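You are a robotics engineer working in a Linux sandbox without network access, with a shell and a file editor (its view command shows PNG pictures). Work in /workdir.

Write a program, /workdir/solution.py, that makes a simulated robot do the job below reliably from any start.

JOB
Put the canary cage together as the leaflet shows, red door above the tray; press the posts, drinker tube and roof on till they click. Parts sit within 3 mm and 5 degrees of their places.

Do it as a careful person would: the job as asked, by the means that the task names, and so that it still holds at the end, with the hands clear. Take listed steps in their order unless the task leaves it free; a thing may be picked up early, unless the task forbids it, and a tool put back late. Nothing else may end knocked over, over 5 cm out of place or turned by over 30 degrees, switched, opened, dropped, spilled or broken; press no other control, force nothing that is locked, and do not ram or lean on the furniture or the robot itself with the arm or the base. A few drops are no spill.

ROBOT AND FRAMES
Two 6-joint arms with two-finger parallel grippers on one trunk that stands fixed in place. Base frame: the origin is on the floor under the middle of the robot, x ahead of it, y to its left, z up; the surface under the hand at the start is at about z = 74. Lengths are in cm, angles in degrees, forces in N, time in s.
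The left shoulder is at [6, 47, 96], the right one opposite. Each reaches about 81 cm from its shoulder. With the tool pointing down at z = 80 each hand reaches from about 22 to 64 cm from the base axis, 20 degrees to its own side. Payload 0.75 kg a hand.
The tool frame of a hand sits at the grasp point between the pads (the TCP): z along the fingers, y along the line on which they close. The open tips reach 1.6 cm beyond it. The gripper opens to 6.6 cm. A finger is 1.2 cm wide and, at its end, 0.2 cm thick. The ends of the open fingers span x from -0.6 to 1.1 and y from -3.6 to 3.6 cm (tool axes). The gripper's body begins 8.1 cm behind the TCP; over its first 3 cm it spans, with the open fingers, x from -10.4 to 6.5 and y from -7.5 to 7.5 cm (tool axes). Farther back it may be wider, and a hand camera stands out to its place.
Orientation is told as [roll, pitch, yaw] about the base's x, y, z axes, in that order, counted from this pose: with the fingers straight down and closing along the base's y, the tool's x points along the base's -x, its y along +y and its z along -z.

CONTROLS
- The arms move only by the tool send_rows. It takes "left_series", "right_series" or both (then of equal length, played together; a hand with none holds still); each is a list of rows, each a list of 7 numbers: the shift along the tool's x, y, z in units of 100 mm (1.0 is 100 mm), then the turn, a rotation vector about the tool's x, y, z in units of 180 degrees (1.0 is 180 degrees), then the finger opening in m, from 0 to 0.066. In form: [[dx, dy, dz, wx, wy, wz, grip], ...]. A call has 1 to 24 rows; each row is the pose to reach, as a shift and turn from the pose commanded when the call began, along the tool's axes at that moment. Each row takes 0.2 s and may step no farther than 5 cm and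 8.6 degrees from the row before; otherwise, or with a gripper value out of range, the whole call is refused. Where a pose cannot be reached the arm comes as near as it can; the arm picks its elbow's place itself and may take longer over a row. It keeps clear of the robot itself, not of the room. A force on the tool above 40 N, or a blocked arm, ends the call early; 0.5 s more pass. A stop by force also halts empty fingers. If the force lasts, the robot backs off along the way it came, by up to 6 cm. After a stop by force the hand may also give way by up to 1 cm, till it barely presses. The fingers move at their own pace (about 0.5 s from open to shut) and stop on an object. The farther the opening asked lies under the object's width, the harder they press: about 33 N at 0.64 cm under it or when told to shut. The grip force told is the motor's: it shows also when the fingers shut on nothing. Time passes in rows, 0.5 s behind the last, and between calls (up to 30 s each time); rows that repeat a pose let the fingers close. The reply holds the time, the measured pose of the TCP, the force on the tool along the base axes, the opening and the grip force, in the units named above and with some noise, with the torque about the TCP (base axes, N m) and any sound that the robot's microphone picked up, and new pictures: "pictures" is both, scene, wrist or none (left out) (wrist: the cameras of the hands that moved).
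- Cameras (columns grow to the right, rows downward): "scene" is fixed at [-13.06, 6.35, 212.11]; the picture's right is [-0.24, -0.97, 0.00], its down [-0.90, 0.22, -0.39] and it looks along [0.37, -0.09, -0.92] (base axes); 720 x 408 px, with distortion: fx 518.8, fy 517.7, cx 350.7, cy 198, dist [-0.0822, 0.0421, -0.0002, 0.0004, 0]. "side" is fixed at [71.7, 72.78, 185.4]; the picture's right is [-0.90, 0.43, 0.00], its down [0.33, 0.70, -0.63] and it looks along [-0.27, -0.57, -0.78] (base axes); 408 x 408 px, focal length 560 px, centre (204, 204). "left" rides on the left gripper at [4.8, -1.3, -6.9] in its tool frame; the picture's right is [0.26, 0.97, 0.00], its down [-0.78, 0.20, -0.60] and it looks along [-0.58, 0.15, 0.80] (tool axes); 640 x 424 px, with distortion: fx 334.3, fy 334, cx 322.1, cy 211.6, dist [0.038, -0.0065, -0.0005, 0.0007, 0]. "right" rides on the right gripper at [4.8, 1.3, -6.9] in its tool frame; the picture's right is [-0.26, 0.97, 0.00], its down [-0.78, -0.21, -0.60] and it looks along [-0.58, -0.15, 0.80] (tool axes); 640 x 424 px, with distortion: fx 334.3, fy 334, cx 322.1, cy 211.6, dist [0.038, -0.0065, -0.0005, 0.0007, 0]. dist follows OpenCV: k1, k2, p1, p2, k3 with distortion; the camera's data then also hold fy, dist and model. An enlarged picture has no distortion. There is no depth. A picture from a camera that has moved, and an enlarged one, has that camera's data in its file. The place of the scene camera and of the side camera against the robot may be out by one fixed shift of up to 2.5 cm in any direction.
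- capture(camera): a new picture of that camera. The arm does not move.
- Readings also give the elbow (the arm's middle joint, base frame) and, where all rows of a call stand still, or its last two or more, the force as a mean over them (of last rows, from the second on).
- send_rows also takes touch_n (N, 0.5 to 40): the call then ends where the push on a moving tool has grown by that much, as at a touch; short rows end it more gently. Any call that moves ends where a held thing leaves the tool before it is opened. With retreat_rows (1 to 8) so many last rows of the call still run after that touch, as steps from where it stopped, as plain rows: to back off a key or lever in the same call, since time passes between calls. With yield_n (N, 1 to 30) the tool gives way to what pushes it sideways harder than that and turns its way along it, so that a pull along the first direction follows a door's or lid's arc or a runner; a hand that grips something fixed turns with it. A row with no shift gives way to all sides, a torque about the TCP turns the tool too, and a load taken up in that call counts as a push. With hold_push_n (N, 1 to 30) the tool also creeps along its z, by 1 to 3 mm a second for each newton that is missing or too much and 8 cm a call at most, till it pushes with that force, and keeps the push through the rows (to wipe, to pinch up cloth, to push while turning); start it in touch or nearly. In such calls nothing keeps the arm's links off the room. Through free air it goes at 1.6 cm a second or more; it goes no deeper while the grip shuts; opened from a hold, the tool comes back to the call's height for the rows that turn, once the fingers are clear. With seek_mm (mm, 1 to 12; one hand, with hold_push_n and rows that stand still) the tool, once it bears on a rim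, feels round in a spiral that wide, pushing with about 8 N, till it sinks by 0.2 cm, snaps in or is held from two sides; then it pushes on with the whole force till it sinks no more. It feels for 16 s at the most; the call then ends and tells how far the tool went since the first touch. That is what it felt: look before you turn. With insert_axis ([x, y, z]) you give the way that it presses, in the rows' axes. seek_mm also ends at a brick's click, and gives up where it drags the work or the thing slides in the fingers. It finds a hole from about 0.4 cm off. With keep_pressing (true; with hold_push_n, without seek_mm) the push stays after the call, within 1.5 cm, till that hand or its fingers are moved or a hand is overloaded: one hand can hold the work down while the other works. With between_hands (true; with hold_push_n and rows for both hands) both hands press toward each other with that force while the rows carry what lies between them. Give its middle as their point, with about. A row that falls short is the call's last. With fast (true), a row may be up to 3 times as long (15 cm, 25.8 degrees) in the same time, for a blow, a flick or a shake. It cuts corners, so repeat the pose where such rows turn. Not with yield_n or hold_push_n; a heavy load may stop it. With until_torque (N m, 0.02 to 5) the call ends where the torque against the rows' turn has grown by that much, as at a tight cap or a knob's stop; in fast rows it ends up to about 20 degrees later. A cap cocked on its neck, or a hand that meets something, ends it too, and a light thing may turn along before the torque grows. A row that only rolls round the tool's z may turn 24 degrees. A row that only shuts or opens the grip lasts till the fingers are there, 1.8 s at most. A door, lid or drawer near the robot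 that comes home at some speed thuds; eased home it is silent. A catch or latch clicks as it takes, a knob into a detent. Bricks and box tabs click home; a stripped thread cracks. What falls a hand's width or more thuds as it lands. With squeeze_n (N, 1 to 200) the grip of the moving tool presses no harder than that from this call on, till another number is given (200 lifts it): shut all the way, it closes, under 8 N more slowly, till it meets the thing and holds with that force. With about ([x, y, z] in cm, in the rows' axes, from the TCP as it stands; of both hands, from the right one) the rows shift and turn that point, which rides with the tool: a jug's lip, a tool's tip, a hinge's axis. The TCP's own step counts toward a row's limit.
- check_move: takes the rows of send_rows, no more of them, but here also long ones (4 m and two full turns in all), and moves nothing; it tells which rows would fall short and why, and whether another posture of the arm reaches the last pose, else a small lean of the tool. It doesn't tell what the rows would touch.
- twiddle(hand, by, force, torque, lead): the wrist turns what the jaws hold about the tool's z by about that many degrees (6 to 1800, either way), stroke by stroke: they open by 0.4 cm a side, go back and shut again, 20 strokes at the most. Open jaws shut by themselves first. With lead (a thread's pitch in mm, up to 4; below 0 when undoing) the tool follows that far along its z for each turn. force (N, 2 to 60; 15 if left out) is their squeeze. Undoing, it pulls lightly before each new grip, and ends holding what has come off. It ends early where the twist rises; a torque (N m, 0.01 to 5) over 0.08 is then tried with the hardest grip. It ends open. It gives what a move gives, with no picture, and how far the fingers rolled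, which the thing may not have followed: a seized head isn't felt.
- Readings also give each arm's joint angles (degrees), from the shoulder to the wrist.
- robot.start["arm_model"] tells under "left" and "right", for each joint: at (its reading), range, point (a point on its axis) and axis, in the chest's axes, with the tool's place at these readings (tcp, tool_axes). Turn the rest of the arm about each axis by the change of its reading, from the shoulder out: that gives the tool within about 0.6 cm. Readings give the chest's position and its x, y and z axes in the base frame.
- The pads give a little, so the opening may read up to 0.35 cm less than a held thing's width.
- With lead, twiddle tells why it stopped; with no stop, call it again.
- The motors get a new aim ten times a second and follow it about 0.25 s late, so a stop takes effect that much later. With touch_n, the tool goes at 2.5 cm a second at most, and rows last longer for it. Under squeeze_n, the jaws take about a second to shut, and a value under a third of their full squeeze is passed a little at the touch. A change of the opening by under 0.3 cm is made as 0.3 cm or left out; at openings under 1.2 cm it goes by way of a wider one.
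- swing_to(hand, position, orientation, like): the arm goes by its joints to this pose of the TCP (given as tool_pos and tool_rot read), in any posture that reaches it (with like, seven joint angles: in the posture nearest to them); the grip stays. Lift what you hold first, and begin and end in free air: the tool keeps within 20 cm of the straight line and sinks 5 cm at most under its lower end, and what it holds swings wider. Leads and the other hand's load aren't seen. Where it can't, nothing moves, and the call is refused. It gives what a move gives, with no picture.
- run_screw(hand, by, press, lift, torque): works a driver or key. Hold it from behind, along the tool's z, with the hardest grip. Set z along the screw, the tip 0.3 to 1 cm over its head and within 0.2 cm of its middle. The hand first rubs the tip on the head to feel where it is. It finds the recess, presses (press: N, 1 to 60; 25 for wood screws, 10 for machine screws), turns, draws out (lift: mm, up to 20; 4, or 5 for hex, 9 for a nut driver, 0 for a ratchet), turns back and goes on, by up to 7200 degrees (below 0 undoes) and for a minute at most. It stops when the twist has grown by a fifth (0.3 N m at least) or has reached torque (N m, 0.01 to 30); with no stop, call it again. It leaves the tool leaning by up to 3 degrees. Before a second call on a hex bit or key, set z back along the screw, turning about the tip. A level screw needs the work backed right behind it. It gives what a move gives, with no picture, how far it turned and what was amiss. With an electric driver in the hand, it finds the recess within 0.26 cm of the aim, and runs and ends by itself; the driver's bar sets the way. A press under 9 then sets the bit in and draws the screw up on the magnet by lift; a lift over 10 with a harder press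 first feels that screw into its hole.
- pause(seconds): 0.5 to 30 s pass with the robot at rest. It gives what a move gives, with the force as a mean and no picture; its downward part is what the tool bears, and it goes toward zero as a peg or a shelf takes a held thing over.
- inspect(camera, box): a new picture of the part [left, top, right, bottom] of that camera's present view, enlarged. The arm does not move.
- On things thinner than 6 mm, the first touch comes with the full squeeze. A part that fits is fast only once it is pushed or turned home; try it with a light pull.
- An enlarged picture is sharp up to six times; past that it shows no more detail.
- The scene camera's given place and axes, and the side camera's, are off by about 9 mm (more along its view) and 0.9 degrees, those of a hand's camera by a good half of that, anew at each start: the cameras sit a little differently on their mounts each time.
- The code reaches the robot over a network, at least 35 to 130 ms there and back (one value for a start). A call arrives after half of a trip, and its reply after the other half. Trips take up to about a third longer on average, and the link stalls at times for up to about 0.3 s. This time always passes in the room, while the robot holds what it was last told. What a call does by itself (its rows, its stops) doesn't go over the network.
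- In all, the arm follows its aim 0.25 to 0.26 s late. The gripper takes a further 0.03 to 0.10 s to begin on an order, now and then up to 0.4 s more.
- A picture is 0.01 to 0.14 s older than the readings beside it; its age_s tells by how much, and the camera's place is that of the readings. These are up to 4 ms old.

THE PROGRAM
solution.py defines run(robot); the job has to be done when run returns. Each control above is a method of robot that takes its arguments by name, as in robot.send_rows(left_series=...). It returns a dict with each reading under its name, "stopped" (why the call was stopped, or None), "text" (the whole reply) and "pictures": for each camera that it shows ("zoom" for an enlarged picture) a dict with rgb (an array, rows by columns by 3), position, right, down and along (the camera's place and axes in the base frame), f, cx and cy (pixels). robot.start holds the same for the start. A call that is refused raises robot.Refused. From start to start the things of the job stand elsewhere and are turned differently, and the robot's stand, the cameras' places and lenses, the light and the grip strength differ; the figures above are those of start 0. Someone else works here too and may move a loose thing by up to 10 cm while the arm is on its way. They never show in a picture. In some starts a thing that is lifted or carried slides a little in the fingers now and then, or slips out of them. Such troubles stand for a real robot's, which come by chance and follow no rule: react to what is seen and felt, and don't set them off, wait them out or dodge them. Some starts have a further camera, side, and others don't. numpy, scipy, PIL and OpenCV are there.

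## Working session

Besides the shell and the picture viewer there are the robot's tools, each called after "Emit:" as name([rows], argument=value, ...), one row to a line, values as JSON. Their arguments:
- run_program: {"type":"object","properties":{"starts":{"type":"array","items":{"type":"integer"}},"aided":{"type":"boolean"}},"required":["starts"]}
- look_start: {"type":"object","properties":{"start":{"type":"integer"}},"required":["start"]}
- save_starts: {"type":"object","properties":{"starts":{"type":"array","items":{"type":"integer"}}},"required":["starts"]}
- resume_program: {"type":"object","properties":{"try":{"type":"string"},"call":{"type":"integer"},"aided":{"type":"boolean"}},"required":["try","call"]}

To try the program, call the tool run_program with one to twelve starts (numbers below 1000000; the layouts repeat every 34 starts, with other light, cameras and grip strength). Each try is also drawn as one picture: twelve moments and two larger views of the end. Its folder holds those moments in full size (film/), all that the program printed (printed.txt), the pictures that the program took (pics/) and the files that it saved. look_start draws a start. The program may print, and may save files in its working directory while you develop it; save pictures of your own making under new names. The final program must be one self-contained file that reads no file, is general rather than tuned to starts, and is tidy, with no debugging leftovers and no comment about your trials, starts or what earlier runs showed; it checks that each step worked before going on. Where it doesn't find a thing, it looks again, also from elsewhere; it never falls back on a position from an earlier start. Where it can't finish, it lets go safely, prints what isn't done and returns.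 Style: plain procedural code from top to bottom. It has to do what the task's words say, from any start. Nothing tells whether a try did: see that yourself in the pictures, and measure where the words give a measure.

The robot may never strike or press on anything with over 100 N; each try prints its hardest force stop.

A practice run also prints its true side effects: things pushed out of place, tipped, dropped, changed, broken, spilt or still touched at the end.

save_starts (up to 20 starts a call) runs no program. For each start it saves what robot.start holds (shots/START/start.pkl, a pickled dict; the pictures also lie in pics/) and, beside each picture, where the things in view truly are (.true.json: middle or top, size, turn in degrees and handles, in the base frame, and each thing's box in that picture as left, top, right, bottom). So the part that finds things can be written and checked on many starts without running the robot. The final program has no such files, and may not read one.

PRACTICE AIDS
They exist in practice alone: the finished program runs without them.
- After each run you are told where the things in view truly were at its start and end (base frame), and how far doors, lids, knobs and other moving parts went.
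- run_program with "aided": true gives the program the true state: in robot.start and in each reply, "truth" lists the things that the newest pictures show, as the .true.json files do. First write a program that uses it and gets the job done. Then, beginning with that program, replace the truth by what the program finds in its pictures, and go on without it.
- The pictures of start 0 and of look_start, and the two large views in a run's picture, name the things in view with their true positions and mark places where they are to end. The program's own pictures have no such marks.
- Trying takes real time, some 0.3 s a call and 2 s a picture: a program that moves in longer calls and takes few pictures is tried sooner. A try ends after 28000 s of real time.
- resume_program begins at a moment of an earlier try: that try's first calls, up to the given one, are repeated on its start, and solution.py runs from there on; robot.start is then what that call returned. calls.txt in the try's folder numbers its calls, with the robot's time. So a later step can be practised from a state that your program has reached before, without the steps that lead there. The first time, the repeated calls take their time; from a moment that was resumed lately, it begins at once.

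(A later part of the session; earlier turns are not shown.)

```bash
cd /workdir/dev; cat src/g_look.py src/h_survey.py
```

```text
# ---------------------------------------------------------------- looking

ALIKE = {"base": [turn("z", 180)], "tube": [shift(z=6.12) @ turn("x", 180)]}


def bodies_from(eye, without=()):
    """Everything that can hide something, with its pose in the axes of a camera at eye."""
    bodies = [(thing["shape"], pose_of(name)) for name, thing in things.items() if thing["shape"] and name not in without]
    bodies += [(DECK_SHAPE, np.eye(4)), *arm_bodies("left"), *arm_bodies("right")]
    back = inv(eye)
    return [(shape, back @ pose) for shape, pose in bodies]


def zoom_box(camera, eye, focus, radius):
    """The part of a camera's view that shows a ball round focus, and about the lens of its enlarged picture."""
    lens, spot = state.lens[camera], apply(inv(eye), focus)
    middle = project(lens, spot)
    if spot[2] < 3 or (middle < 0).any() or (middle > lens["size"]).any():
        return None, None
    zoom = np.clip(lens["size"][1] * spot[2] / (2 * radius * lens["f"][1]), 1, 6)
    half = lens["size"] / zoom / 2
    corner = np.clip(middle, half, lens["size"] - half) - half
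    return np.r_[corner, corner + 2 * half], {**lens, "f": lens["f"] * zoom, "c": (lens["c"] - corner) * zoom}


def take_picture(camera, focus=None, radius=None):
    part = None if focus is None else zoom_box(camera, pose_of(camera + " camera"), focus, radius)[0]
    if part is None or part[2] - part[0] > 0.9 * state.lens[camera]["size"][0]:
        reply = note(state.robot.capture(camera=camera))
    else:
        reply = note(state.robot.inspect(camera=camera, box=np.round(part).astype(int).tolist()))
    return {**prepare(next(iter(reply["pictures"].values()))), "camera": camera + " camera"}


def best_fit(pic, shape, told, cov, others):
    """The best of several fits near a told pose: (pose, information, share of the edges found)."""
    _, slope = slopes(pic, told, {"point": shape["corners"], "normal": np.full((len(shape["corners"]), 2), 0.7)})
    reach = np.sqrt(np.median(np.sum(slope @ cov * slope, 1)))
    fits = [refine(pic, shape, told, told, cov, others, (int(np.clip(2.5 * reach, 6, 16)), 6, 4))]
    if reach > 2.5:
        for _, start in scatter_search(pic, shape, told, cov, others):
            if gap(start, fits[0][0])[0] > 0.03:
                fits.append(refine(pic, shape, start, told, cov, others))
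    offs = [untwist(inv(told) @ fit[0]) for fit in fits]
    return fits[np.argmax([fit[2] - 0.004 * off @ inv(cov) @ off for fit, off in zip(fits, offs)])]


def bias_of(shape, pose):
    """Covariance of the error that all edges of a thing share in one picture, mostly in its distance."""
    middle = apply(pose, middle_of(shape))
    ray = np.r_[middle @ pose[:3, :3], 0, 0, 0] * 0.02 / min(radius_of(shape), 9)
    return np.outer(ray, ray) + spread(0.015, 0.9 / radius_of(shape), shift(*middle_of(shape)))


def slack_of(name):
    """The thing whose pose is at fault when this one isn't quite where it was thought, and how it may have moved."""
    parent = things[name]["parent"]
    if parent in HANDS:
        return name, spread((0.4, 0.08, 0.4), (1.5, 9, 1.5), inv(things[name]["pose"]))
    if parent in RACKED:
        return slack_of(parent)
    if parent is not None:
        return name, spread((0.05, 0.8, 0.05), 0.2) if name == "tray" else spread(0.25, 15 / radius_of(things[name]["shape"]))
    return name, spread((0.7, 0.7, 0.02), (0.1, 0.1, 50 / radius_of(things[name]["shape"])), frame(pose_of(name)[:3, :3].T))


def sight(pic, name, least=0.45, start=None):
    """Fits a thing in a picture, from a start if one is given, and learns from that if enough of its edges were found.

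    Gives whether they were, or None if too little of the thing is in view."""
    eye, pose, shape = pose_of(pic["camera"]), pose_of(name), things[name]["shape"]
    told, others = inv(eye) @ pose, bodies_from(eye, [name])
    if start is None and len(edge_marks(pic, shape, told, others)["own"]) < 20:
        return None
    slope = adjoint(inv(pose)) @ (slope_of(name) - slope_of(pic["camera"]))
    cov, bias = slope @ state.cov @ slope.T, bias_of(shape, told)
    if start is None:
        found, info, share, _ = best_fit(pic, shape, told, cov + bias, others)
    else:
        found, info, share, _ = refine(pic, shape, inv(eye) @ start, told, cov + bias, others)
    change = untwist(inv(told) @ found)
    surprise = change @ np.linalg.solve(cov + bias, change)
    if start is None and (share < least + 0.05 or surprise > 20):
        culprit, slack = slack_of(name)
        carry = slope[:, things[culprit]["slot"]]
        wider = cov + carry @ slack @ carry.T
        again = best_fit(pic, shape, told, wider + bias, others)
        log(f"  wider {name}: share {share:.2f} -> {again[2]:.2f} d2 {surprise:.0f}")
        if again[2] > max(least + 0.07, share + (0.07 if surprise < 20 else -0.01)):
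            (found, info, share, _), cov, change = again, wider, untwist(inv(told) @ again[0])
            state.cov[things[culprit]["slot"], things[culprit]["slot"]] += slack
    log(f"  sight {pic['camera']} {name}: share {share:.2f} d2 {change @ inv(cov + bias) @ change:.1f}", change * [1, 1, 1, 57, 57, 57])
    show(pic, name, shape, found, others, share)
    if share < least:
        return False
    learn(slope, cov @ np.linalg.solve(cov + bias, change), np.linalg.solve(np.eye(6) + info @ bias, info))
    if name in ALIKE and np.ptp(things[name]["votes"]) < 1000:
        weigh_sides(pic, name, found, others)
    return True


def weigh_sides(pic, name, found, others):
    """Counts what a picture says for each way round that a thing may be, and turns it to the likeliest."""
    thing, ways = things[name], [np.eye(4), *ALIKE[name]]
    fits = [refine(pic, thing["shape"], found @ way, found @ way, spread(0.04, 0.5), others, (4,)) for way in ways]
    thing["votes"] = thing["votes"] + np.array([(share - 0.45) * length for _, _, share, length in fits])
    best = int(np.argmax(thing["votes"]))
    log("   votes", name, thing["votes"] - thing["votes"].min())
    if best:
        slot, carry = thing["slot"], adjoint(inv(ways[best]))
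        state.cov[slot] = carry @ state.cov[slot]
        state.cov[:, slot] = state.cov[:, slot] @ carry.T
        thing.update(pose=thing["pose"] @ ways[best], votes=np.roll(thing["votes"], -best))


def doubt(name, against, spots, axes, cov):
    """Standard error (cm), along some axes, of where a thing lies against another, at the worst of some spots."""
    slope = slope_of(name) - slope_of(against)
    rows = np.array([axes @ (slope[:3] - skew(point) @ slope[3:]) for point in spots])
    return np.sqrt(np.sum(rows @ cov * rows, (1, 2)).max())


def cov_after(camera, names, focus, radius, q=None):
    """The filter's covariance as it would be after a look by a camera, whose arm may stand at other angles."""
    cov, kept = state.cov.copy(), None
    if q is not None:
        arm = arms[camera]
        kept, arm["read"] = arm["read"], q - arm["offset"] - arm["flex"]
        cov[arm["flex slot"]], cov[:, arm["flex slot"]] = 0, 0
        cov[arm["flex slot"], arm["flex slot"]] = np.diag(FLEX ** 2)
    eye = pose_of(camera + " camera")
    lens = zoom_box(camera, eye, focus, radius)[1]
    for name in names if lens else ():
        pose = pose_of(name)
        marks = edge_marks(lens, things[name]["shape"], inv(eye) @ pose, bodies_from(eye, [name]), most=90)
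        if len(marks["own"]) >= 20:
            flow = slopes(lens, inv(eye) @ pose, marks)[1]
            clear = np.where(marks["same"].all(1), 0.3, 0.8) * min(1.0, len(flow) / 60)
            slope = adjoint(inv(pose)) @ (slope_of(name) - slope_of(camera + " camera"))
            info = (flow.T * mark_weights(lens, inv(eye) @ pose, marks) * clear) @ flow
            info = np.linalg.solve(np.eye(6) + info @ bias_of(things[name]["shape"], inv(eye) @ pose), info)
            cov -= gain_of(slope, info, cov) @ (slope @ cov)
    if kept is not None:
        arms[camera]["read"] = kept
    return cov


def effort(a, b):
    """About how many seconds an arm takes between two sets of joint angles."""
    return np.abs(a - b) @ [0.03, 0.025, 0.02, 0.012, 0.015, 0.012]


def viewpoints(hand, focus, radius, room, heights=(12, 28, 45, 62, 82), count=26):
    """Joint angles from which the hand's camera sees a ball round focus over its fingers, from different sides."""
    mount = things[hand + " camera"]["pose"]
    ray = mount[:3, :3] @ [0, -0.26, 0.966]
    aside = np.cross(ray, [0, 1, 0]) / norm(np.cross(ray, [0, 1, 0]))
    back = inv(frame(np.c_[aside, np.cross(ray, aside), ray], mount[:3, 3]))
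    now, found = joints_now(hand), []
    for height in heights:
        for bearing in np.arange(0, 360, 22.5 if height < 70 else 90):
            line = shift(*focus) @ turn("z", bearing) @ turn("y", 90 + height)
            options = [(joints_for(hand, line @ shift(z=-max(15, 2.6 * radius) - far) @ turn("z", roll) @ back), far)
                       for far in (2, 8, 16) for roll in (0, 90, 180, 270)]
            options = sorted([(effort(now, q) + 0.15 * far, k, q) for k, (q, far) in enumerate(options) if q is not None])
            clear = next(((cost, q) for cost, _, q in options[:6] if clearance(hand, q, room, load=load_of(hand)) > 3), None)
            found += [clear] if clear else []
    found.sort(key=lambda option: option[0])
    return [found[int(k)] for k in np.linspace(0, len(found) - 1, min(count, len(found)))]


def measure(names, against, spots, radius, tolerance, movers=(), axes=np.eye(3), most=4):
    """Looks at things round some spots till the first is known well enough against a hand or another thing.

    Each look is the one that tells most for its time; the hands named as movers may go to look. Gives, for each
    thing, what the looks found: True where it was seen, False where it should have shown and didn't."""
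    focus, used, seen = np.mean(spots, 0), [], {name: [] for name in names}
    names = list(seen)
    for _ in range(most):
        now = doubt(names[0], against, spots, axes, state.cov)
        if now < tolerance:
            break
        options = [(0, camera, None) for camera in ("scene", *HANDS)]
        for hand in movers:
            options += [(1 + cost, hand, q) for cost, q in viewpoints(hand, focus, radius, room_for(hand))]
        rated = []
        for cost, camera, q in options:
            place = (pose_of(camera + " camera") if q is None else tool_at(camera, q) @ things[camera + " camera"]["pose"])[:3, 3]
            if all(camera != before or norm(place - there) > 8 for before, there in used):
                after = doubt(names[0], against, spots, axes, cov_after(camera, names, focus, radius, q))
                gain = np.log(now / max(after, 0.8 * tolerance))
                rated.append((gain / (4 + cost), gain, len(rated), camera, q, place))
        for _, gain, _, camera, q, place in sorted(rated, reverse=True)[:4]:
            path = [] if q is None else find_path(camera, q, room_for(camera))
            if path is not None:
                break
        else:
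            break
        if gain < 0.04:
            break
        if path:
            run_path(camera, path)
        used.append((camera, place))
        pic = take_picture(camera, focus, radius)
        for name in names[::-1]:
            seen[name].append(sight(pic, name))
    log("measure", names[0], "doubt %.3f" % doubt(names[0], against, spots, axes, state.cov), seen)
    return seen


# ---------------------------------------------------------------- finding things on the table

CELL, UNSEEN = 0.4, -0.25
PLAN = np.stack(np.meshgrid(np.arange(0, 104, CELL), np.arange(-88, 80, CELL), TABLE, indexing="ij"), -1)[:, :, 0]
MAIN = {"base": GREEN, "roof": GREEN, "post rack": GREEN, "panel rack": WHITE, "tray": WHITE, "grille": WHITE,
        "feeder": YELLOW, "foot": BLUE, "tube": PALE, "perch rack": PINE, "cuttlebone": WHITE, "post": GREEN,
        "clip panel": WHITE, "door panel": WHITE, "end panel": WHITE, "perch": PINE}
TWO_WAY = ("roof", "post rack", "grille", "cuttlebone", "post", "perch")


def lying(kind, *turns):
    """Poses in which a part rests on the table over the origin, one for each turn."""
    corners = SHAPES[kind]["corners"]
    spots = [apply(pose, corners) for pose in turns]
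    return [shift(*-(s.min(0) + s.max(0))[:2] / 2, -s[:, 2].min()) @ pose for s, pose in zip(spots, turns)]


@lru_cache(maxsize=None)
def rests_of(kind):
    upright, sides = turn("x", 0), [turn("x", 90), turn("x", -90), turn("y", 90), turn("y", -90), turn("x", 180)]
    return lying(kind, *{"tube": [sides[0], upright, sides[4]], "cuttlebone": [upright, sides[0]], "post": sides[:1],
                         "clip panel": sides[:1], "door panel": sides[:1], "end panel": sides[:1]}.get(kind, [upright]))


@lru_cache(maxsize=None)
def filled(rack, names):
    parts = [moved(post_solids() if rack == "post rack" else SHAPES[kind_of(name)]["solids"], RACKED[rack][name]) for name in names]
    unseen = [moved(SHAPES[kind_of(name)]["unseen"], RACKED[rack][name]) for name in names]
    return make_shape(SHAPES[rack]["solids"] + sum(parts, []), 0.5, sum(unseen, []))


def left_in(rack):
    return tuple(name for name in RACKED.get(rack, ()) if name not in things or things[name]["parent"] == rack)


def look_of(kind):
    """The shape by which a thing is first found: a rack with its parts in it."""
    return filled(kind, left_in(kind)) if kind in RACKED else SHAPES[kind]


def table_view(pics, colour, without):
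    """One camera's pictures laid on the table's plane: how well each cell suits a thing of a colour, and its surround."""
    eye = pose_of(pics[0]["camera"])
    rays = apply(inv(eye), PLAN)
    bodies = [(shape.get("whole", shape), pose) for shape, pose in bodies_from(eye, without)]
    met = first_hit(bodies, rays[::2, ::2].reshape(-1, 3))[1].reshape(rays[::2, ::2].shape[:2])
    hidden = cv2.dilate(np.kron((met >= 0) & ((met != WOOD) | (colour == PINE)), np.ones((2, 2), "u1")), np.ones((3, 3)))
    inner, outer = np.full(hidden.shape, UNSEEN, "f4"), np.full(hidden.shape, 0.2, "f4")
    for pic in pics:
        pixels = project(pic, rays)
        shown = (hidden == 0) & (rays[..., 2] > 1) & (pixels > 0).all(2) & (pixels < pic["size"] - 1).all(2)
        if shown.any():
            blur = 0.3 * CELL * pic["f"][0] / np.median(rays[..., 2][shown])
            own, wood = (sample(cv2.GaussianBlur(pic["tints"][c], (0, 0), blur), pixels)[shown] for c in (colour, WOOD))
            inner[shown], outer[shown] = 2 * own - 1, 0.8 * wood + 0.2 - 1.6 * own
    return inner, outer


def outline(shape, middle, pose, colour, spot, half):
    """The cells round middle that the shape's solids of one colour cover as seen from spot, and those next to them."""
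    masks = np.zeros((2, 2 * half + 1, 2 * half + 1), "u1")
    solids, points = shape["whole"]["solids"], apply(pose, shape["whole"]["corners"]) + middle
    flat = spot[:2] + (points[:, :2] - spot[:2]) * (spot[2] - TABLE) / np.maximum(spot[2] - points[:, 2:], 2)
    cells = np.round(((flat - middle[:2]) / CELL + half)[:, ::-1] * 8).astype("i4")
    first = 0
    for k, part in enumerate(solids):
        own = part["colour"] == (WOOD if colour == PINE else colour) and k < len(shape["solids"])
        corners, first = cells[first:first + len(part["points"])], first + len(part["points"])
        cv2.fillConvexPoly(masks[int(own)], cv2.convexHull(corners), 255, cv2.LINE_AA, 3)
    rest, inside = masks.astype("f4") / 255
    inside = inside ** 3
    return inside, (cv2.dilate(inside, np.ones((9, 9))) - cv2.dilate(inside, np.ones((3, 3)))) * (1 - 0.7 * rest)


def search(pics, name, near=None, within=0.0):
    """Poses on the table at which a thing might show in one camera's pictures, the best first.

    Near a given point they differ in their turn; else they lie at different places."""
    kind, spot = kind_of(name), pose_of(pics[0]["camera"])[:3, 3]
    shape, colour = look_of(kind), MAIN[kind]
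    views = table_view(pics, colour, family_of(name))
    size = int(2 * radius_of(shape) / CELL) | 1
    zone = (PLAN[..., 0] > 10) & (PLAN[..., 0] < 72) if near is None else norm(PLAN[..., :2] - near[:2], axis=2) < within
    zone &= cv2.blur((views[0] > 0).astype("f4"), (size, size)) > 0.03
    zone &= cv2.blur((views[1] > 0.6).astype("f4"), (size + 12, size + 12)) > 0.15
    rests = rests_of(kind) if name in things else rests_of(kind)[:1]
    side, found = 40 if spot[2] > TABLE + 80 else 20, []
    for i, j, rest in itertools.product(range(0, PLAN.shape[0], side), range(0, PLAN.shape[1], side), rests):
        cells = np.argwhere(zone[i:i + side, j:j + side]) + (i, j)
        if not len(cells):
            continue
        (top, left), (bottom, right) = cells.min(0), cells.max(0) + 1
        middle, corners = PLAN[(top + bottom - 1) // 2, (left + right - 1) // 2], apply(rest, shape["corners"])
        grow = (spot[2] - TABLE) / max(spot[2] - TABLE - corners[:, 2].max(), 8)
        half = int((norm(corners[:, :2], axis=1).max() * grow + norm(middle[:2] - spot[:2]) * (grow - 1)) / CELL) + 6
        maps = [np.pad(view, half)[top:bottom + 2 * half, left:right + 2 * half] for view in views]
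        for yaw in range(0, 180 if kind in TWO_WAY else 360, 6 if kind == "panel rack" else 10 if size > 25 else 20):
            pose = turn("z", yaw) @ rest
            kernels = outline(shape, middle, pose, colour, spot, half)
            inside = cv2.matchTemplate(maps[0], kernels[0] / (kernels[0].sum() + 1e-6), cv2.TM_CCORR)
            if inside.max() < (-0.9 if size > 25 else -0.5):
                break
            if inside.max() < -0.15:
                continue
            around = cv2.matchTemplate(maps[1], kernels[1] / (kernels[1].sum() + 1e-6), cv2.TM_CCORR)
            score = np.where(zone[top:bottom, left:right], np.minimum(inside, around) * 0.6 + (inside + around) * 0.2, -1)
            a, b = np.unravel_index(score.argmax(), score.shape)
            found.append((score[a, b], shift(*PLAN[top + a, left + b]) @ pose))
    best = []
    for _, pose in sorted(found, key=lambda option: -option[0]):
        if len(best) < 5 and all(gap(pose, other)[0] > 6 or near is not None and gap(pose, other)[1] > 35 for other in best):
            best.append(pose)
    return best


def likeliest(pic, name, candidates):
    """Fits each candidate pose in a picture. Gives the fit with most to show for it, and its share of edges found."""
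    eye, shape = pose_of(pic["camera"]), look_of(kind_of(name))
    others, fits = bodies_from(eye, family_of(name)), [(-np.inf, None, 0.0)]
    for pose in candidates:
        upright = frame(pose[:3, :3].T, middle_of(shape))
        cov = spread((0.5, 0.5, 0.3), (1, 1, 5 if radius_of(shape) > 5 else 12), upright)
        found, _, share, length = best_fit(pic, shape, inv(eye) @ pose, cov, others)
        fits.append(((share - 0.3) * np.sqrt(length), eye @ found, share))
    return max(fits, key=lambda fit: fit[0])[1:]


def put_on_table(pic, name, found):
    """Starts anew with a thing that a picture shows at about this pose, resting on the table."""
    kind = kind_of(name)
    rest = max(rests_of(kind), key=lambda rest: rest[2, :3] @ found[2, :3])
    pose = shift(*(found @ inv(rest))[:2, 3], TABLE) @ turn("z", yaw_of(found @ inv(rest))) @ rest
    add_thing(name, look_of(kind), None, pose, spread((4, 4, 0.04), (0.15, 0.15, 15), inv(rest)))
    for part in left_in(name):
        forget(part)
    sight(pic, name, 0.2, found)
    things[name]["shape"] = SHAPES[kind]
    for part in left_in(name):
        slack = ((0.3, 0.05, 0.04), (1.5, 0.2, 0.2)) if "panel" in name else ((0.08, 0.08, 0.04), (0.5, 0.5, 1))
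        add_thing(part, SHAPES[kind_of(part)], name, RACKED[name][part], spread(*slack))


def spot(pics, name, near=None, within=0.0):
    """Seeks a thing in the pictures that a camera has just taken, and checks the likely places in enlarged ones."""
    camera, shape, finds = pics[0]["camera"].split()[0], look_of(kind_of(name)), []
    for place in search(pics, name, near, within)[:1 if near is not None else 4]:
        focus = apply(place, middle_of(shape))
        pic = take_picture(camera, focus, radius_of(shape) + 3)
        found, share = likeliest(pic, name, [place] + search([pic], name, focus, 3.0))
        finds.append((share, len(finds), pic, found))
        if share > 0.5:
            break
    log("spot", camera, name, [round(float(f[0]), 2) for f in finds])
    if not finds or max(finds)[0] < 0.33:
        return False
    put_on_table(max(finds)[2], name, max(finds)[3])
    return True


def overview():
    """Pictures of the whole table from the scene camera, with the free arms drawn back."""
    for hand in HANDS:
        if arms[hand]["holds"] is None:
            park(hand, 105)
    return [take_picture("scene"), *(take_picture("scene", (42, y, TABLE), 32) for y in (-35, 20))]


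def forget(name):
    if name in things:
        things[name]["shape"] = None


def find(name, pics=None):
    """Finds a thing anywhere on the table: from above, and else with the hands' cameras, place by place."""
    before = pose_of(name)[:3, 3] if name in things else None
    forget(name)
    if spot(pics or overview(), name):
        return
    places = [(x, y, TABLE) for x in (20, 42) for y in (-50, -25, 0, 25, 45)]
    for place in places if before is None else [before] + sorted(places, key=lambda place: norm(place - before)):
        hand = min(HANDS, key=lambda hand: norm(SHOULDER[hand] - place) + 100 * (arms[hand]["holds"] is not None))
        views = viewpoints(hand, np.array(place), 14, room_for(hand), (50, 65))
        path = next(filter(None, (find_path(hand, q, room_for(hand)) for _, q in views[:5])), None)
        if path:
            run_path(hand, path)
            if spot([take_picture(hand)], name, np.array(place), 22):
                return
    raise Trouble(f"the {kind_of(name)} was not found")


def map_table(pics):
    """Notes how far each cell lies inside the table's edge, and points over whatever else stands at its back and sides."""
    inner, outer = table_view(pics, BLACK, ())
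    top = cv2.morphologyEx((outer > 0.7).astype("u1"), cv2.MORPH_OPEN, np.ones((7, 7)))
    _, labels, sizes, _ = cv2.connectedComponentsWithStats(top)
    cells = np.argwhere((labels > 0) & (sizes[labels, 4] > 0.3 * sizes[1:, 4].max()))
    top = cv2.fillConvexPoly(np.zeros_like(top), cv2.convexHull(cells[:, ::-1].astype("i4")), 1)
    state.table = cv2.distanceTransform(top, cv2.DIST_L2, 5) * CELL
    strange = cv2.morphologyEx(((outer < 0.5) & (inner != UNSEEN)).astype("u1"), cv2.MORPH_OPEN, np.ones((11, 11)))
    strange &= (PLAN[..., 0] > 58) | (np.abs(PLAN[..., 1]) > 70) & (PLAN[..., 0] > 20)
    rim = (strange > cv2.erode(strange, np.ones((9, 9)))) & (PLAN[..., 0] < 85)
    state.clutter = np.vstack([PLAN[::4, ::4][rim[::4, ::4]] + (0, 0, z) for z in range(1, 28, 2)])


def survey():
    pics = overview()
    names = ["base", "roof", "post rack", "tray", "panel rack", "grille", "feeder 1", "feeder 2", "foot", "perch rack",
             "tube", "cuttlebone"]
    missing = [name for name in names if not spot(pics, name)]
    map_table(pics)
    return missing


def calibrate(hand):
    """Looks at the base from several postures, which tells how the arm's joints and its camera are off."""
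    focus, slot = apply(pose_of("base"), (0, 0, 3)), arms[hand]["offset slot"]
    views = [q for _, q in viewpoints(hand, focus, 12, room_for(hand), (35, 55, 75), 20)]
    good = 0
    while views and good < 3:
        left = [np.trace(cov_after(hand, ["base"], focus, 12, q)[slot, slot]) * (1 + 0.05 * effort(joints_now(hand), q)) for q in views]
        path = find_path(hand, views.pop(int(np.argmin(left))), room_for(hand))
        if path:
            run_path(hand, path)
            good += bool(sight(take_picture(hand, focus, 13), "base"))
    if not good:
        raise Trouble(f"the {hand} hand's camera does not find the base")
```

```bash
cd /workdir/dev; cat src/i_plan.py src/j_hands.py
```

```text
# ---------------------------------------------------------------- where the parts go, and how they can be held

CLIP_SEAT, DOOR_SEAT = shift(0, 6, 4.6) @ turn("z", 180), shift(0, -6, 4.6)
SEATS = {"grille": [shift(z=2.6)], "tray": [shift(0, -2.4, 0.34)], "clip panel": [CLIP_SEAT], "door panel": [DOOR_SEAT],
         "post": [shift(x, y, 4.6) for x in (-10, 10) for y in (-6, 6)],
         "end panel": [shift(10 * s, 0, 4.6) @ turn("z", 90 * s) for s in (-1, 1)],
         "perch": [shift(x, 0, 11.6) for x in (-4.5, 4.5)], "cuttlebone": [CLIP_SEAT @ shift(0, 0.8, 8.2)],
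         "foot": [DOOR_SEAT @ shift(7.17, -1.85, 2.1)], "tube": [shift(z=3.4)],
         "feeder": [shift(11.45 * s, 0, 5.9) @ turn("z", 90 * s) for s in (-1, 1)], "roof": [shift(z=18.7)]}

# The ways by which a part may come to its seat, as poses against the seat; it is let go at the last.
PANEL_WAY = [[shift(z=16.2), shift(z=8), shift()]]
LEANING = shift(z=-3.5) @ turn("x", -8) @ shift(z=3.5)
WAYS = {"base": [[shift(z=2.5), shift()]], "grille": [[shift(z=4), shift()]], "post": [[shift(z=3.2), shift()]], "roof": [[shift(z=3), shift()]],
        "tray": [[shift(0, -14, 2), shift(0, -13.2, 0.1), shift(y=-8.2)]],
        "clip panel": PANEL_WAY, "door panel": PANEL_WAY, "end panel": PANEL_WAY,
        "perch": [[shift(z=9.5) @ turn("z", a), shift(z=3.5) @ turn("z", a), shift(z=2.5), shift(z=0.4)] for a in (-32, 32)],
        "cuttlebone": [[shift(0, 2.5, 10.5) @ LEANING, shift(0, 1, 3.5) @ LEANING, shift(z=3) @ LEANING, shift(z=0.9) @ LEANING]],
        "foot": [[shift(0, -3.5, 1.5), shift(z=1.5), shift()]], "feeder": [[shift(0, -2.3, 1.7), shift(z=1.7), shift()]],
        "tube": [[shift(0, -0.8, 3), shift(z=1.5), shift()]]}
TIGHT = 0.12
ASKEW = 0.85  # the width at which the fingers meet a panel that they can only reach at a slant


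def twins_of(kind):
    """The turns that leave a part as it is."""
    if kind == "perch":
        return [turn("z", flip) @ turn("y", roll) for flip in (0, 180) for roll in range(-40, 41, 10)]
    step = {"post": 90, "tube": 15, "grille": 180, "roof": 180, "end panel": 180, "cuttlebone": 180}.get(kind, 360)
    return [turn("z", angle) for angle in range(0, 360, step)]


def pinches(point, yaw, width, most, cost=0.0, pose=np.eye(4), backs=(0.3, 0.9)):
    """Grasps on a point that close along the y axis turned by yaw, from above or tilted by up to most degrees."""
    return [(pose @ shift(*point) @ turn("z", yaw) @ DOWN @ turn("y", tilt) @ turn("z", flip) @ shift(-0.15, 0, -back),
             width, cost + 0.5 * back + 0.004 * abs(tilt))
            for tilt in range(-most, most + 1, 15) for flip in (0, 180) for back in backs]


def all_pinches(kind):
    if kind == "base":
        return sum([pinches((x, 6.3 * s, 4.2), 0, 2.2, 30, 0.2 * abs(x), backs=(0.7,)) for s in (-1, 1) for x in (-5, 0, 5)]
                   + [pinches((10.2 * s, 0, 4.2), 90, 2.4, 30, 1.5, backs=(0.7,)) for s in (-1, 1)], [])
    if kind == "tray":
        return pinches((0, -6.45, 1), 90, 2.4, 75) + sum([pinches((8.15 * s, y, 0.8), 90, 0.3, 60, 1 - 0.2 * y, backs=(1.1,)) for s in (-1, 1) for y in (-1.5, 0.5)], []) \
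            + pinches((0, -5.1, 1.3), 0, 0.6, 45, 1, shift(2.8)) + pinches((0, -5.1, 1.3), 0, 0.6, 45, 1, shift(-2.8))
    if kind == "post":
        return sum([pinches((0, 0, z), yaw, 2.5 if yaw % 90 else 1.8, 105, 0.05 * z + 3 * bool(yaw % 90), backs=(0.2,))
                    for z in (4, 7, 10, 12.6) for yaw in (0, 45, 90, 135)], [])
    if "panel" in kind:
        half = 5.5 if kind == "end panel" else 9.5
        square = sum([pinches((x, 0, 13.3), 0, 0.4, 75, 0.35 * abs(x), backs=(0.3,)) for x in np.linspace(2 - half, half - 2, 5)], [])
        return square + [(pose @ turn("x", skew), ASKEW, cost + 4 + abs(skew) / 4) for pose, _, cost in square
                         for skew in (-20, -12, 12, 20) if kind != "end panel"]
    if kind == "perch":
        return sum([pinches((0, y, 0), 90, 1.2, 60, 0.3 * abs(y), turn("y", roll)) for y in (-2, 0, 2) for roll in range(-30, 31, 15)], [])
    if kind == "cuttlebone":
        return sum([pinches((0, 0, z), 90, 3.1, 105, 0.2 * z) + pinches((0, 0, z), 0, 1, 105, 0.2 * z) for z in (0.5, 1.8)], [])
    if kind == "foot":
        return sum([pinches((0, 0, 2), yaw, 3, 90, abs(yaw - 90) / 30, backs=(0.5, 1.05)) for yaw in range(0, 180, 10)], [])
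    if kind == "feeder":
        return sum([pinches((0, -0.4, z), 90, 4.4, 90, 0.1 * z) for z in (2, 3)], []) + pinches((0, -1.87, 3.3), 0, 0.25, 60, 1) \
            + sum([pinches((2.07 * s, -0.4, 3.3), 90, 0.25, 45, 1.5) for s in (-1, 1)], [])
    if kind == "tube":
        return sum([pinches((0, 0, 3.6), yaw, 2.78, 120, backs=(0.5, 1.0)) for yaw in range(0, 180, 15)], [])
    return pinches((0, 0, 1.4), 90, 0.56, 75) if kind == "grille" else pinches((0, 0, 6.25), 0, 1.26, 75)


def hand_gap(pose, width, points):
    """The least gap (cm, up to 1) between points and a hand at a pose; the body is given a wider berth."""
    shape, local = hand_shape(round(width, 1)), apply(inv(pose), points)
    local = local[((local > shape["corners"].min(0) - 1.5) & (local < shape["corners"].max(0) + 1.5)).all(1)]
    return min(1.0, (outside(shape, local).min(1) - BERTH).min()) if len(local) else 1.0


@lru_cache(maxsize=None)
def grasps_of(kind):
    """The holds on a part: each is a cost, the tool's pose in the part's frame and the width between the pads."""
    return [(cost, pose, width) for pose, width, cost in all_pinches(kind)
            if min(hand_gap(pose, width + more, SHAPES[kind]["fine"]) for more in (0.3, 1.2)) > 0 or width == ASKEW]


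def close_room(hand, spot, name, planned=False):
    """What is in the way of an arm that moves a part, with closely set points near spot. The other arm will make room."""
    without = family_of(name)
    clouds = [apply(pose_of(other), thing["shape"]["fine"]) for other, thing in things.items()
              if thing["shape"] and other not in without and norm(pose_of(other)[:3, 3] - spot) < 45]
    if holder_of(name) == OTHER[hand] and not planned:
        clouds.append(apply(pose_of(OTHER[hand]), hand_shape(round(arms[OTHER[hand]]["width"], 1))["fine"]))
    fine = np.vstack([*clouds, state.clutter])
    return {**room_for(hand, without, alone=True), "fine": fine[norm(fine - spot, axis=1) < 34], "known": {},
            "load": SHAPES[kind_of(name)]["corners"], "tight": -0.1 if holder_of(name) == hand else TIGHT}


def way_cost(hand, poses, width, room):
    """What it costs in closeness to things that the arm stands at these poses of its tool; infinite where it can't."""
    least = 1.0
    for pose in poses:
        key = round(width, 1), np.round(pose * 50).astype(int).tobytes()
        if key not in room["known"]:
            tips = apply(pose, hand_shape(round(width, 1))["corners"][:16])
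            free = min(floor_gap(tips), hand_gap(pose, width, room["fine"]))
            q = joints_for(hand, pose) if free > room["tight"] else None
            room["known"][key] = -1 if q is None else min(free, clearance(hand, q, room, width, fingers=False) - 0.7)
        least = min(least, room["known"][key])
        if least <= room["tight"]:
            return np.inf
    return 4 * max(0.6 - least, 0)


def way_strain(hand, poses):
    """The worst strain along poses of the tool (the last axis but two runs along the way)."""
    q = solve_joints(hand, poses)
    jump = np.abs(np.diff(q, axis=-2)).max((-1, -2))
    return np.where(jump < 70, strain(hand, q).max(-1), np.inf)


def way_off(hand, tool, width, room):
    """The best place for an open hand to come from to a grasp, or go to after it, with its cost."""
    offs = [tool @ shift(z=-4.5), shift(z=3.5) @ tool @ shift(z=-1.5), shift(z=5) @ tool]
    costs = []
    for off in offs:
        costs.append(0.7 * len(costs) + way_cost(hand, [blend(tool, off, 0.5), off], width, room)
                     + 0.3 * way_strain(hand, np.array([tool, off])))
        if costs[-1] < 1:
            break
    return min(costs), offs[int(np.argmin(costs))]


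def lift_of(name, pose):
    """Where a part goes first when it is taken up: straight up, and out from under the deck."""
    kind = kind_of(name)
    under = DECK_EDGE + 1.5 - apply(pose, SHAPES[kind]["corners"])[:, 0].min()
    if ("panel" in kind or kind == "post") and pose[2, 2] > 0.9:
        return pose @ shift(z=3.2)
    return shift(max(under, 0), 0, 2 if under > 0 else 3.5 if kind == "cuttlebone" else 2.5) @ pose


def stop_cost(hand, name, pose, grasp, width, room):
    """What it costs to take a part up, or put it down, at a pose."""
    cost = way_cost(hand, [pose @ grasp], width + 1.2, room)
    cost += cost < np.inf and way_cost(hand, [lift_of(name, pose) @ grasp], width, room)
    return cost + (cost < np.inf and way_off(hand, pose @ grasp, width + 1.2, room)[0])


def route_cost(hand, route, grasp, width, room):
    if floor_gap(apply(route[0], room["load"])) < 0.5:
        return np.inf
    cost = way_cost(hand, [route[-1] @ grasp], width + 0.7, room)
    cost += cost < np.inf and way_cost(hand, route[:-1] @ grasp, width, room)
    return cost + (cost < np.inf and way_off(hand, route[-1] @ grasp, width + 0.7, room)[0])


def holds_on(hand, name):
    """The grasps that a hand has or can get on a part where it is, each as (cost, pose in the part's frame, width)."""
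    parent, pose = things[name]["parent"], pose_of(name)
    if parent in HANDS:
        return [(0.0, inv(things[name]["pose"]), arms[hand]["span"])] if parent == hand else []
    costs, poses, widths = (np.array(column) for column in zip(*grasps_of(kind_of(name))))
    costs = costs + way_strain(hand, np.stack([pose @ poses, lift_of(name, pose) @ poses], 1))
    costs[(widths == ASKEW) & (costs[widths != ASKEW].min() < 1.5)] = np.inf
    room = close_room(hand, pose[:3, 3], name)
    holds = [(costs[k] + stop_cost(hand, name, pose, poses[k], widths[k], room), poses[k], widths[k])
             for k in np.nonzero(costs < np.inf)[0]]
    return sorted([hold for hold in holds if hold[0] < np.inf], key=lambda hold: hold[0])


def routes_to(kind, seat):
    """For each way to a seat and each twin of the part, the part's poses along it."""
    return np.array([[seat @ step @ twin for step in way] for way in WAYS[kind] for twin in twins_of(kind)])


def seatings(hand, name, routes, holds, count=1):
    """The best pairs of a hold and a route (in the room's frame), each as (cost, hold, number of the route)."""
    if not holds:
        return []
    table = way_strain(hand, routes[:, None] @ np.array([hold[1] for hold in holds])[:, None]) + [hold[0] for hold in holds]
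    room, found = close_room(hand, routes[0, -1, :3, 3], name, True), {}
    for r, k in zip(*np.unravel_index(np.argsort(table, axis=None), table.shape)):
        bound = sorted(option[0] for option in found.values())[count - 1] if len(found) >= count else np.inf
        if table[r, k] >= bound:
            break
        cost = table[r, k] + route_cost(hand, routes[r], *holds[k][1:], room)
        if cost < found.get(k, [np.inf])[0]:
            found[k] = cost, holds[k], r
    return sorted(found.values(), key=lambda option: option[0])[:count]


def bare_spots(name):
    """Points on the table that are clear of all things but this one, and of some more points."""
    spots = PLAN[55:126:10, 80:330:10].reshape(-1, 3)
    near = room_for(None, family_of(name), alone=True)["tree"].query(spots)[0]
    near = np.minimum(near, cKDTree(state.keep_free).query(spots)[0] - 4)
    size = radius_of(SHAPES[kind_of(name)])
    return spots[(near > size + 2.5) & (state.table[55:126:10, 80:330:10].ravel() > 0.7 * size + 2)]


def stops_for(name, aloft):
    """Poses in which a part can wait for a new grasp: on the table, or in the air between the hands."""
    kind, now = kind_of(name), pose_of(name)
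    if aloft:
        leans = [turn("x", a) for a in (-30, 0, 30)] + [turn("y", a) for a in (-45, 45)] + [turn("x", 90), turn("y", 90)]
        spots, poses = [(x, y, z) for x in (28, 38) for y in (-10, 0, 10) for z in (102, 108)], leans
        poses = [pose @ shift(*-middle_of(SHAPES[kind])) for pose in poses]
    else:
        spots = bare_spots(name)
        spots = some_of(spots[np.argsort(norm(spots - (35, 0, TABLE), axis=1))], 45)
        if kind == "feeder" and set(state.seated) == {"grille", "tray"}:
            spots += list(apply(pose_of("grille"), [(x, 0, 0.3) for x in (-4.5, 4.5)]))
        poses = sorted([rests_of(kind)[0] @ twin for twin in twins_of(kind)], key=lambda pose: -pose[2, :3] @ now[2, :3])[:1]
    return np.array([shift(*spot) @ turn("z", yaw) @ pose for spot in spots for yaw in range(0, 360, 20) for pose in poses]).reshape(-1, 4, 4)


def hands_apart(old, new):
    """For two lists of holds on one part: the gaps (cm, up to 1) between the two hands, both a little open."""
    clouds = [apply(pose, hand_shape(round(width + 1.2, 1))["fine"]) for _, pose, width in new]
    return np.array([[hand_gap(pose, width + 0.8, cloud) for cloud in clouds] for _, pose, width in old])


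def pass_cost(stop, giver, old, taker, new, name, rooms):
    """What it costs to pass a part from one grasp to another at a stop."""
    cost, spot = 0.0, stop[:3, 3].round(-1)
    for hand, (_, grasp, width), (_, facing, span) in ((giver, old, new), (taker, new, old)):
        if (hand, *spot) not in rooms:
            rooms[(hand, *spot)] = close_room(hand, spot, name, True)
        room = rooms[(hand, *spot)]
        if stop[2, 3] < TABLE + 10:
            cost += stop_cost(hand, name, stop, grasp, width, room)
        else:
            q, load = solve_joints(hand, stop @ grasp), apply(inv(grasp), SHAPES[kind_of(name)]["cloud"])
            bodies = arm_bodies(OTHER[hand], solve_joints(OTHER[hand], stop @ facing), span + 0.8)
            limbs = np.vstack([apply(pose, shape["cloud"]) for shape, pose in bodies[1:]])
            if not clearance(hand, q, {**room, "points": np.vstack([room["points"], limbs])}, width, load) > 2.5:
                return np.inf
            room = {**room, "known": {}, "fine": np.vstack([room["fine"], apply(bodies[0][1], bodies[0][0]["fine"])])}
            cost += way_off(hand, stop @ grasp, width + 1.0, room)[0]
        if cost == np.inf:
            break
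    return cost


def some_of(items, count):
    """The first third of so many items, and the rest spread over what remains."""
    rest = range(count // 3, len(items))
    return list(items[:count // 3]) + [items[k] for k in rest[::len(rest) // (count - count // 3) + 1]]


def plan_relay(name, holds, routes, aloft):
    """The best stop between a hold that a hand can get and one that suits the routes; without routes, any will do."""
    stops, rooms, options = stops_for(name, aloft), {}, []
    if not len(stops) or not any(holds.values()):
        return {"cost": np.inf}

    def usable(some):
        return [hold for hold in some if apply(stops[0] @ hold[1], hand_shape(round(hold[2] + 1.2, 1))["corners"])[:, 2].min() > TABLE + TIGHT]

    def table(hand, some):
        tools = stops[:, None] @ np.array([hold[1] for hold in some])
        after = tools @ shift(z=-4.5) if aloft else shift(z=3) @ tools
        return way_strain(hand, np.stack([tools, after], 2)) + [hold[0] for hold in some]

    every = usable(sorted([hold for hold in grasps_of(kind_of(name)) if hold[2] != ASKEW], key=lambda hold: hold[0]))
    olds = {hand: some_of(usable(holds[hand]), 75) for hand in HANDS}
    news = {hand: some_of(every if routes is None else [(cost, *hold[1:]) for cost, hold, _ in seatings(hand, name, routes, every, 90)], 75)
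            for hand in HANDS}
    tables = [{hand: table(hand, some[hand]) for hand in HANDS if some[hand]} for some in (olds, news)]
    far = norm(stops[:, :3, 3] - pose_of(name)[:3, 3], axis=1)[:, None] / 40
    for giver, taker in itertools.product(*tables):
        a, b = tables[0][giver], tables[1][taker]
        if aloft and giver != taker:
            apart = hands_apart(olds[giver], news[taker])
            i, j = np.nonzero(apart > 0.5)
            total = a[:, i] + b[:, j] + far + 4 * (1 - apart[i, j])
            options += [(total[s, k], s, giver, i[k], taker, j[k]) for s in range(len(stops)) for k in np.argsort(total[s])[:2]]
        elif not aloft:
            options += [(a[s, i] + b[s, j] + far[s, 0], s, giver, i, taker, j)
                        for s in range(len(stops)) for i in np.argsort(a[s])[:2] for j in np.argsort(b[s])[:2]]
    best = {"cost": np.inf}
    for cost, s, giver, i, taker, j in sorted(options)[:1500]:
        if cost + 2.3 >= best["cost"]:
            break
        cost += 2 + pass_cost(stops[s], giver, olds[giver][i], taker, news[taker][j], name, rooms)
        if cost < best["cost"]:
            best = {"cost": cost, "hand": giver, "hold": olds[giver][i], "stop": stops[s], "new hold": news[taker][j]}
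    return best


def plan_for(name, routes, direct):
    """How a part gets along one of the routes: straight away, or, if that costs too much, by way of a stop for a new grasp."""
    holds = {hand: holds_on(hand, name) for hand in HANDS}
    plans = [{"cost": cost, "hand": hand, "hold": hold, "route": r} for hand in HANDS if routes is not None
             for cost, hold, r in seatings(hand, name, routes, holds[hand])] + [{"cost": np.inf}]
    slender = kind_of(name) in ("post", "perch") or "panel" in name
    if not slender and all(plan["cost"] > direct for plan in plans):
        plans.append(plan_relay(name, holds, routes, False))
    if name != "base" and routes is not None and all(plan["cost"] > direct for plan in plans):
        plans.append(plan_relay(name, holds, routes, True))
    return min(plans, key=lambda plan: plan["cost"])


# ---------------------------------------------------------------- taking up, passing on and putting down

def centre_of(name):
    return apply(pose_of(name), middle_of(SHAPES[kind_of(name)]))


def size_of(name):
    return radius_of(SHAPES[kind_of(name)]) + 1.5


def glance(camera, name):
    return sight(take_picture(camera, centre_of(name), size_of(name)), name)


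def go_to(hand, pose):
    q = joints_for(hand, pose)
    if q is None:
        raise Trouble(f"a place is out of the {hand} arm's reach")
    travel(hand, q)


def find_again(name, hand):
    """Seeks a thing that isn't where it was: from where the hand stands, and else all over the table."""
    rack = things[name]["parent"]
    if rack in RACKED and not glance(hand, rack):
        name = rack
    near = pose_of(name)[:3, 3]
    forget(name)
    if not spot([take_picture(hand)], name, near, 13):
        find(name)


def approach(hand, name, grasp, width):
    """Brings the open hand before a part and makes sure of where that is. False if the plan no longer fits."""
    pose, room = pose_of(name), close_room(hand, centre_of(name), name)
    opening = next((w for w in (width + 2.2, width + 1.7) if w < 6.6 and way_cost(hand, [pose @ grasp], w, room) < 1), width + 1.2)
    off = inv(pose) @ way_off(hand, pose @ grasp, opening, room)[1]
    far = blend(grasp, off, 1.8)
    reserve(hand, pose @ np.array([far, grasp]))
    arms[hand]["grip"] = min(opening, 6.6)
    go_to(hand, pose @ (far if way_cost(hand, [pose @ far], opening, room) < 1 else off))
    seen = glance(hand, name)
    if not seen:
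        loosen(name, 0.5, 3)
    spots = [(pose_of(name) @ grasp)[:3, 3]]
    axes = np.diag([0.7, 1, 0.7]) @ (pose_of(name) @ grasp)[:3, :3].T
    slide(hand, pose_of(name) @ off)
    movers = [OTHER[hand]] if arms[OTHER[hand]]["holds"] is None else []
    seen = any(measure([name], hand, spots, size_of(name), 0.16, movers, axes, 3)[name]) or seen
    if not seen and holder_of(name) is None:
        find_again(name, hand)
    elif not seen:
        raise Astray(name)
    room = close_room(hand, centre_of(name), name)
    return gap(pose, pose_of(name))[0] < 1.5 and gap(pose, pose_of(name))[1] < 12 and seen \
        and way_cost(hand, [pose_of(name) @ grasp], width + 1.0, {**room, "tight": 0}) < np.inf, off


def grip(hand, name, grasp, width):
    """Shuts the fingers on a part; their pads centre it and turn it to their faces."""
    off = untwist(inv(pose_of(hand)) @ pose_of(name) @ grasp)
    set_grip(hand, 0, 2, **({"squeeze_n": 12} if width == ASKEW else {}))
    log("grip", hand, name, "width %.2f of %.2f" % (arms[hand]["width"], width), "off", off * [1, 1, 1, 57, 57, 57])
    if not max(width - 0.6, 0.35 * width) < arms[hand]["width"] < width + 0.45:
        set_grip(hand, width + 1.2, squeeze_n=200)
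        return False
    if width == ASKEW:
        grasp, width = grasp @ turn("x", np.degrees(np.arctan(grasp[1, 2] / grasp[1, 1]))), 0.4
    cov = spread((0.15, 0.06, 0.15), (0.7, 2, 0.7), grasp) + spread(0, (0, 0, 4 * (name in ("foot", "cuttlebone"))))
    put_thing(name, hand, twist(off * [1, 0, 1, 0, 1, 0]) @ inv(grasp), cov)
    arms[hand].update(holds=name, span=width)
    return True


def let_go(hand, name):
    """Opens the fingers and draws the hand back from a part."""
    arm, room = arms[hand], {**close_room(hand, pose_of(hand)[:3, 3], name), "tight": -0.3}
    opening = next((w for w in (arm["span"] + 1.6, arm["span"] + 1.1) if way_cost(hand, [pose_of(hand)], w, room) < 1), arm["span"] + 0.7)
    set_grip(hand, opening, 2)
    arm["holds"] = None
    slide(hand, way_off(hand, pose_of(hand), opening, room)[1], 1.2, free=False)
    arm["needs"] = []


def pick(hand, name, grasp, width):
    """Takes a part from where it is. False if it has to be planned anew."""
    ready, off = approach(hand, name, grasp, width)
    if not ready:
        return False
    settle(hand, pose_of(name) @ off, 0.25)
    slide(hand, pose_of(name) @ grasp, 1.2)
    settle(hand, pose_of(name) @ grasp, 0.15, tries=2)
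    giver, lifted = things[name]["parent"], lift_of(name, pose_of(name)) @ grasp
    if not grip(hand, name, grasp, width):
        slide(hand, pose_of(name) @ off)
        loosen(name, 0.6, 8)
        return False
    if giver in HANDS:
        let_go(giver, name)
    else:
        if giver in things:
            loosen(giver, (0.1, 0.1, 0), (0, 0, 0.4))
        slide(hand, lifted, 1.0, free=False)
    if width == ASKEW:
        set_grip(hand, 0, 2, squeeze_n=200)
        loosen(name, 0.2, (1, 6, 1), grasp)
    arms[hand]["needs"] = []
    glance(hand, name)
    return True


def put_down(hand, name, pose):
    """Sets the held part on the table."""
    back = inv(things[name]["pose"])
    reserve(hand, [lift_of(name, pose) @ back, pose @ back])
    go_to(hand, lift_of(name, pose) @ back)
    slide(hand, shift(z=0.6) @ pose @ back)
    slide(hand, shift(z=-0.25) @ pose @ back, 0.3, free=False)
    rest = max(rests_of(kind_of(name)), key=lambda rest: rest[2, :3] @ pose[2, :3])
    put_thing(name, None, shift(*(pose_of(name) - pose)[:2, 3]) @ pose, spread((0.4, 0.4, 0.04), (0.15, 0.15, 3), inv(rest)))
    let_go(hand, name)
    glance(hand, name)


def fetch(name, routes, against="base"):
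    """Gets a part into a hand so that it can go along one of the routes, and gives the hand and that route.

    Without routes, the part is only set aside."""
    stops = 0
    for _ in range(9):
        plan = plan_for(name, None if routes is None else pose_of(against) @ routes,
                        9.0 + 8 * stops + 3 * (holder_of(name) is not None))
        log("plan", name, {k: np.round(v[:3, 3], 1) if k == "stop" else round(float(v[0]), 1) if "hold" in k else v for k, v in plan.items()})
        if plan["cost"] == np.inf:
            raise Trouble(f"the arms can't bring the {kind_of(name)} to its place")
        hand = plan["hand"]
        if holder_of(name) != hand:
            pick(hand, name, *plan["hold"][1:])
        elif "stop" not in plan:
            return hand, routes[plan["route"]]
        elif plan["stop"][2, 3] < TABLE + 10:
            put_down(hand, name, plan["stop"])
            if routes is None:
                return None
            stops += 1
        else:
            park(OTHER[hand])
            go_to(hand, plan["stop"] @ plan["hold"][1])
            stops += pick(OTHER[hand], name, *plan["new hold"][1:])
    raise Trouble(f"the {kind_of(name)} could not be taken up")
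```

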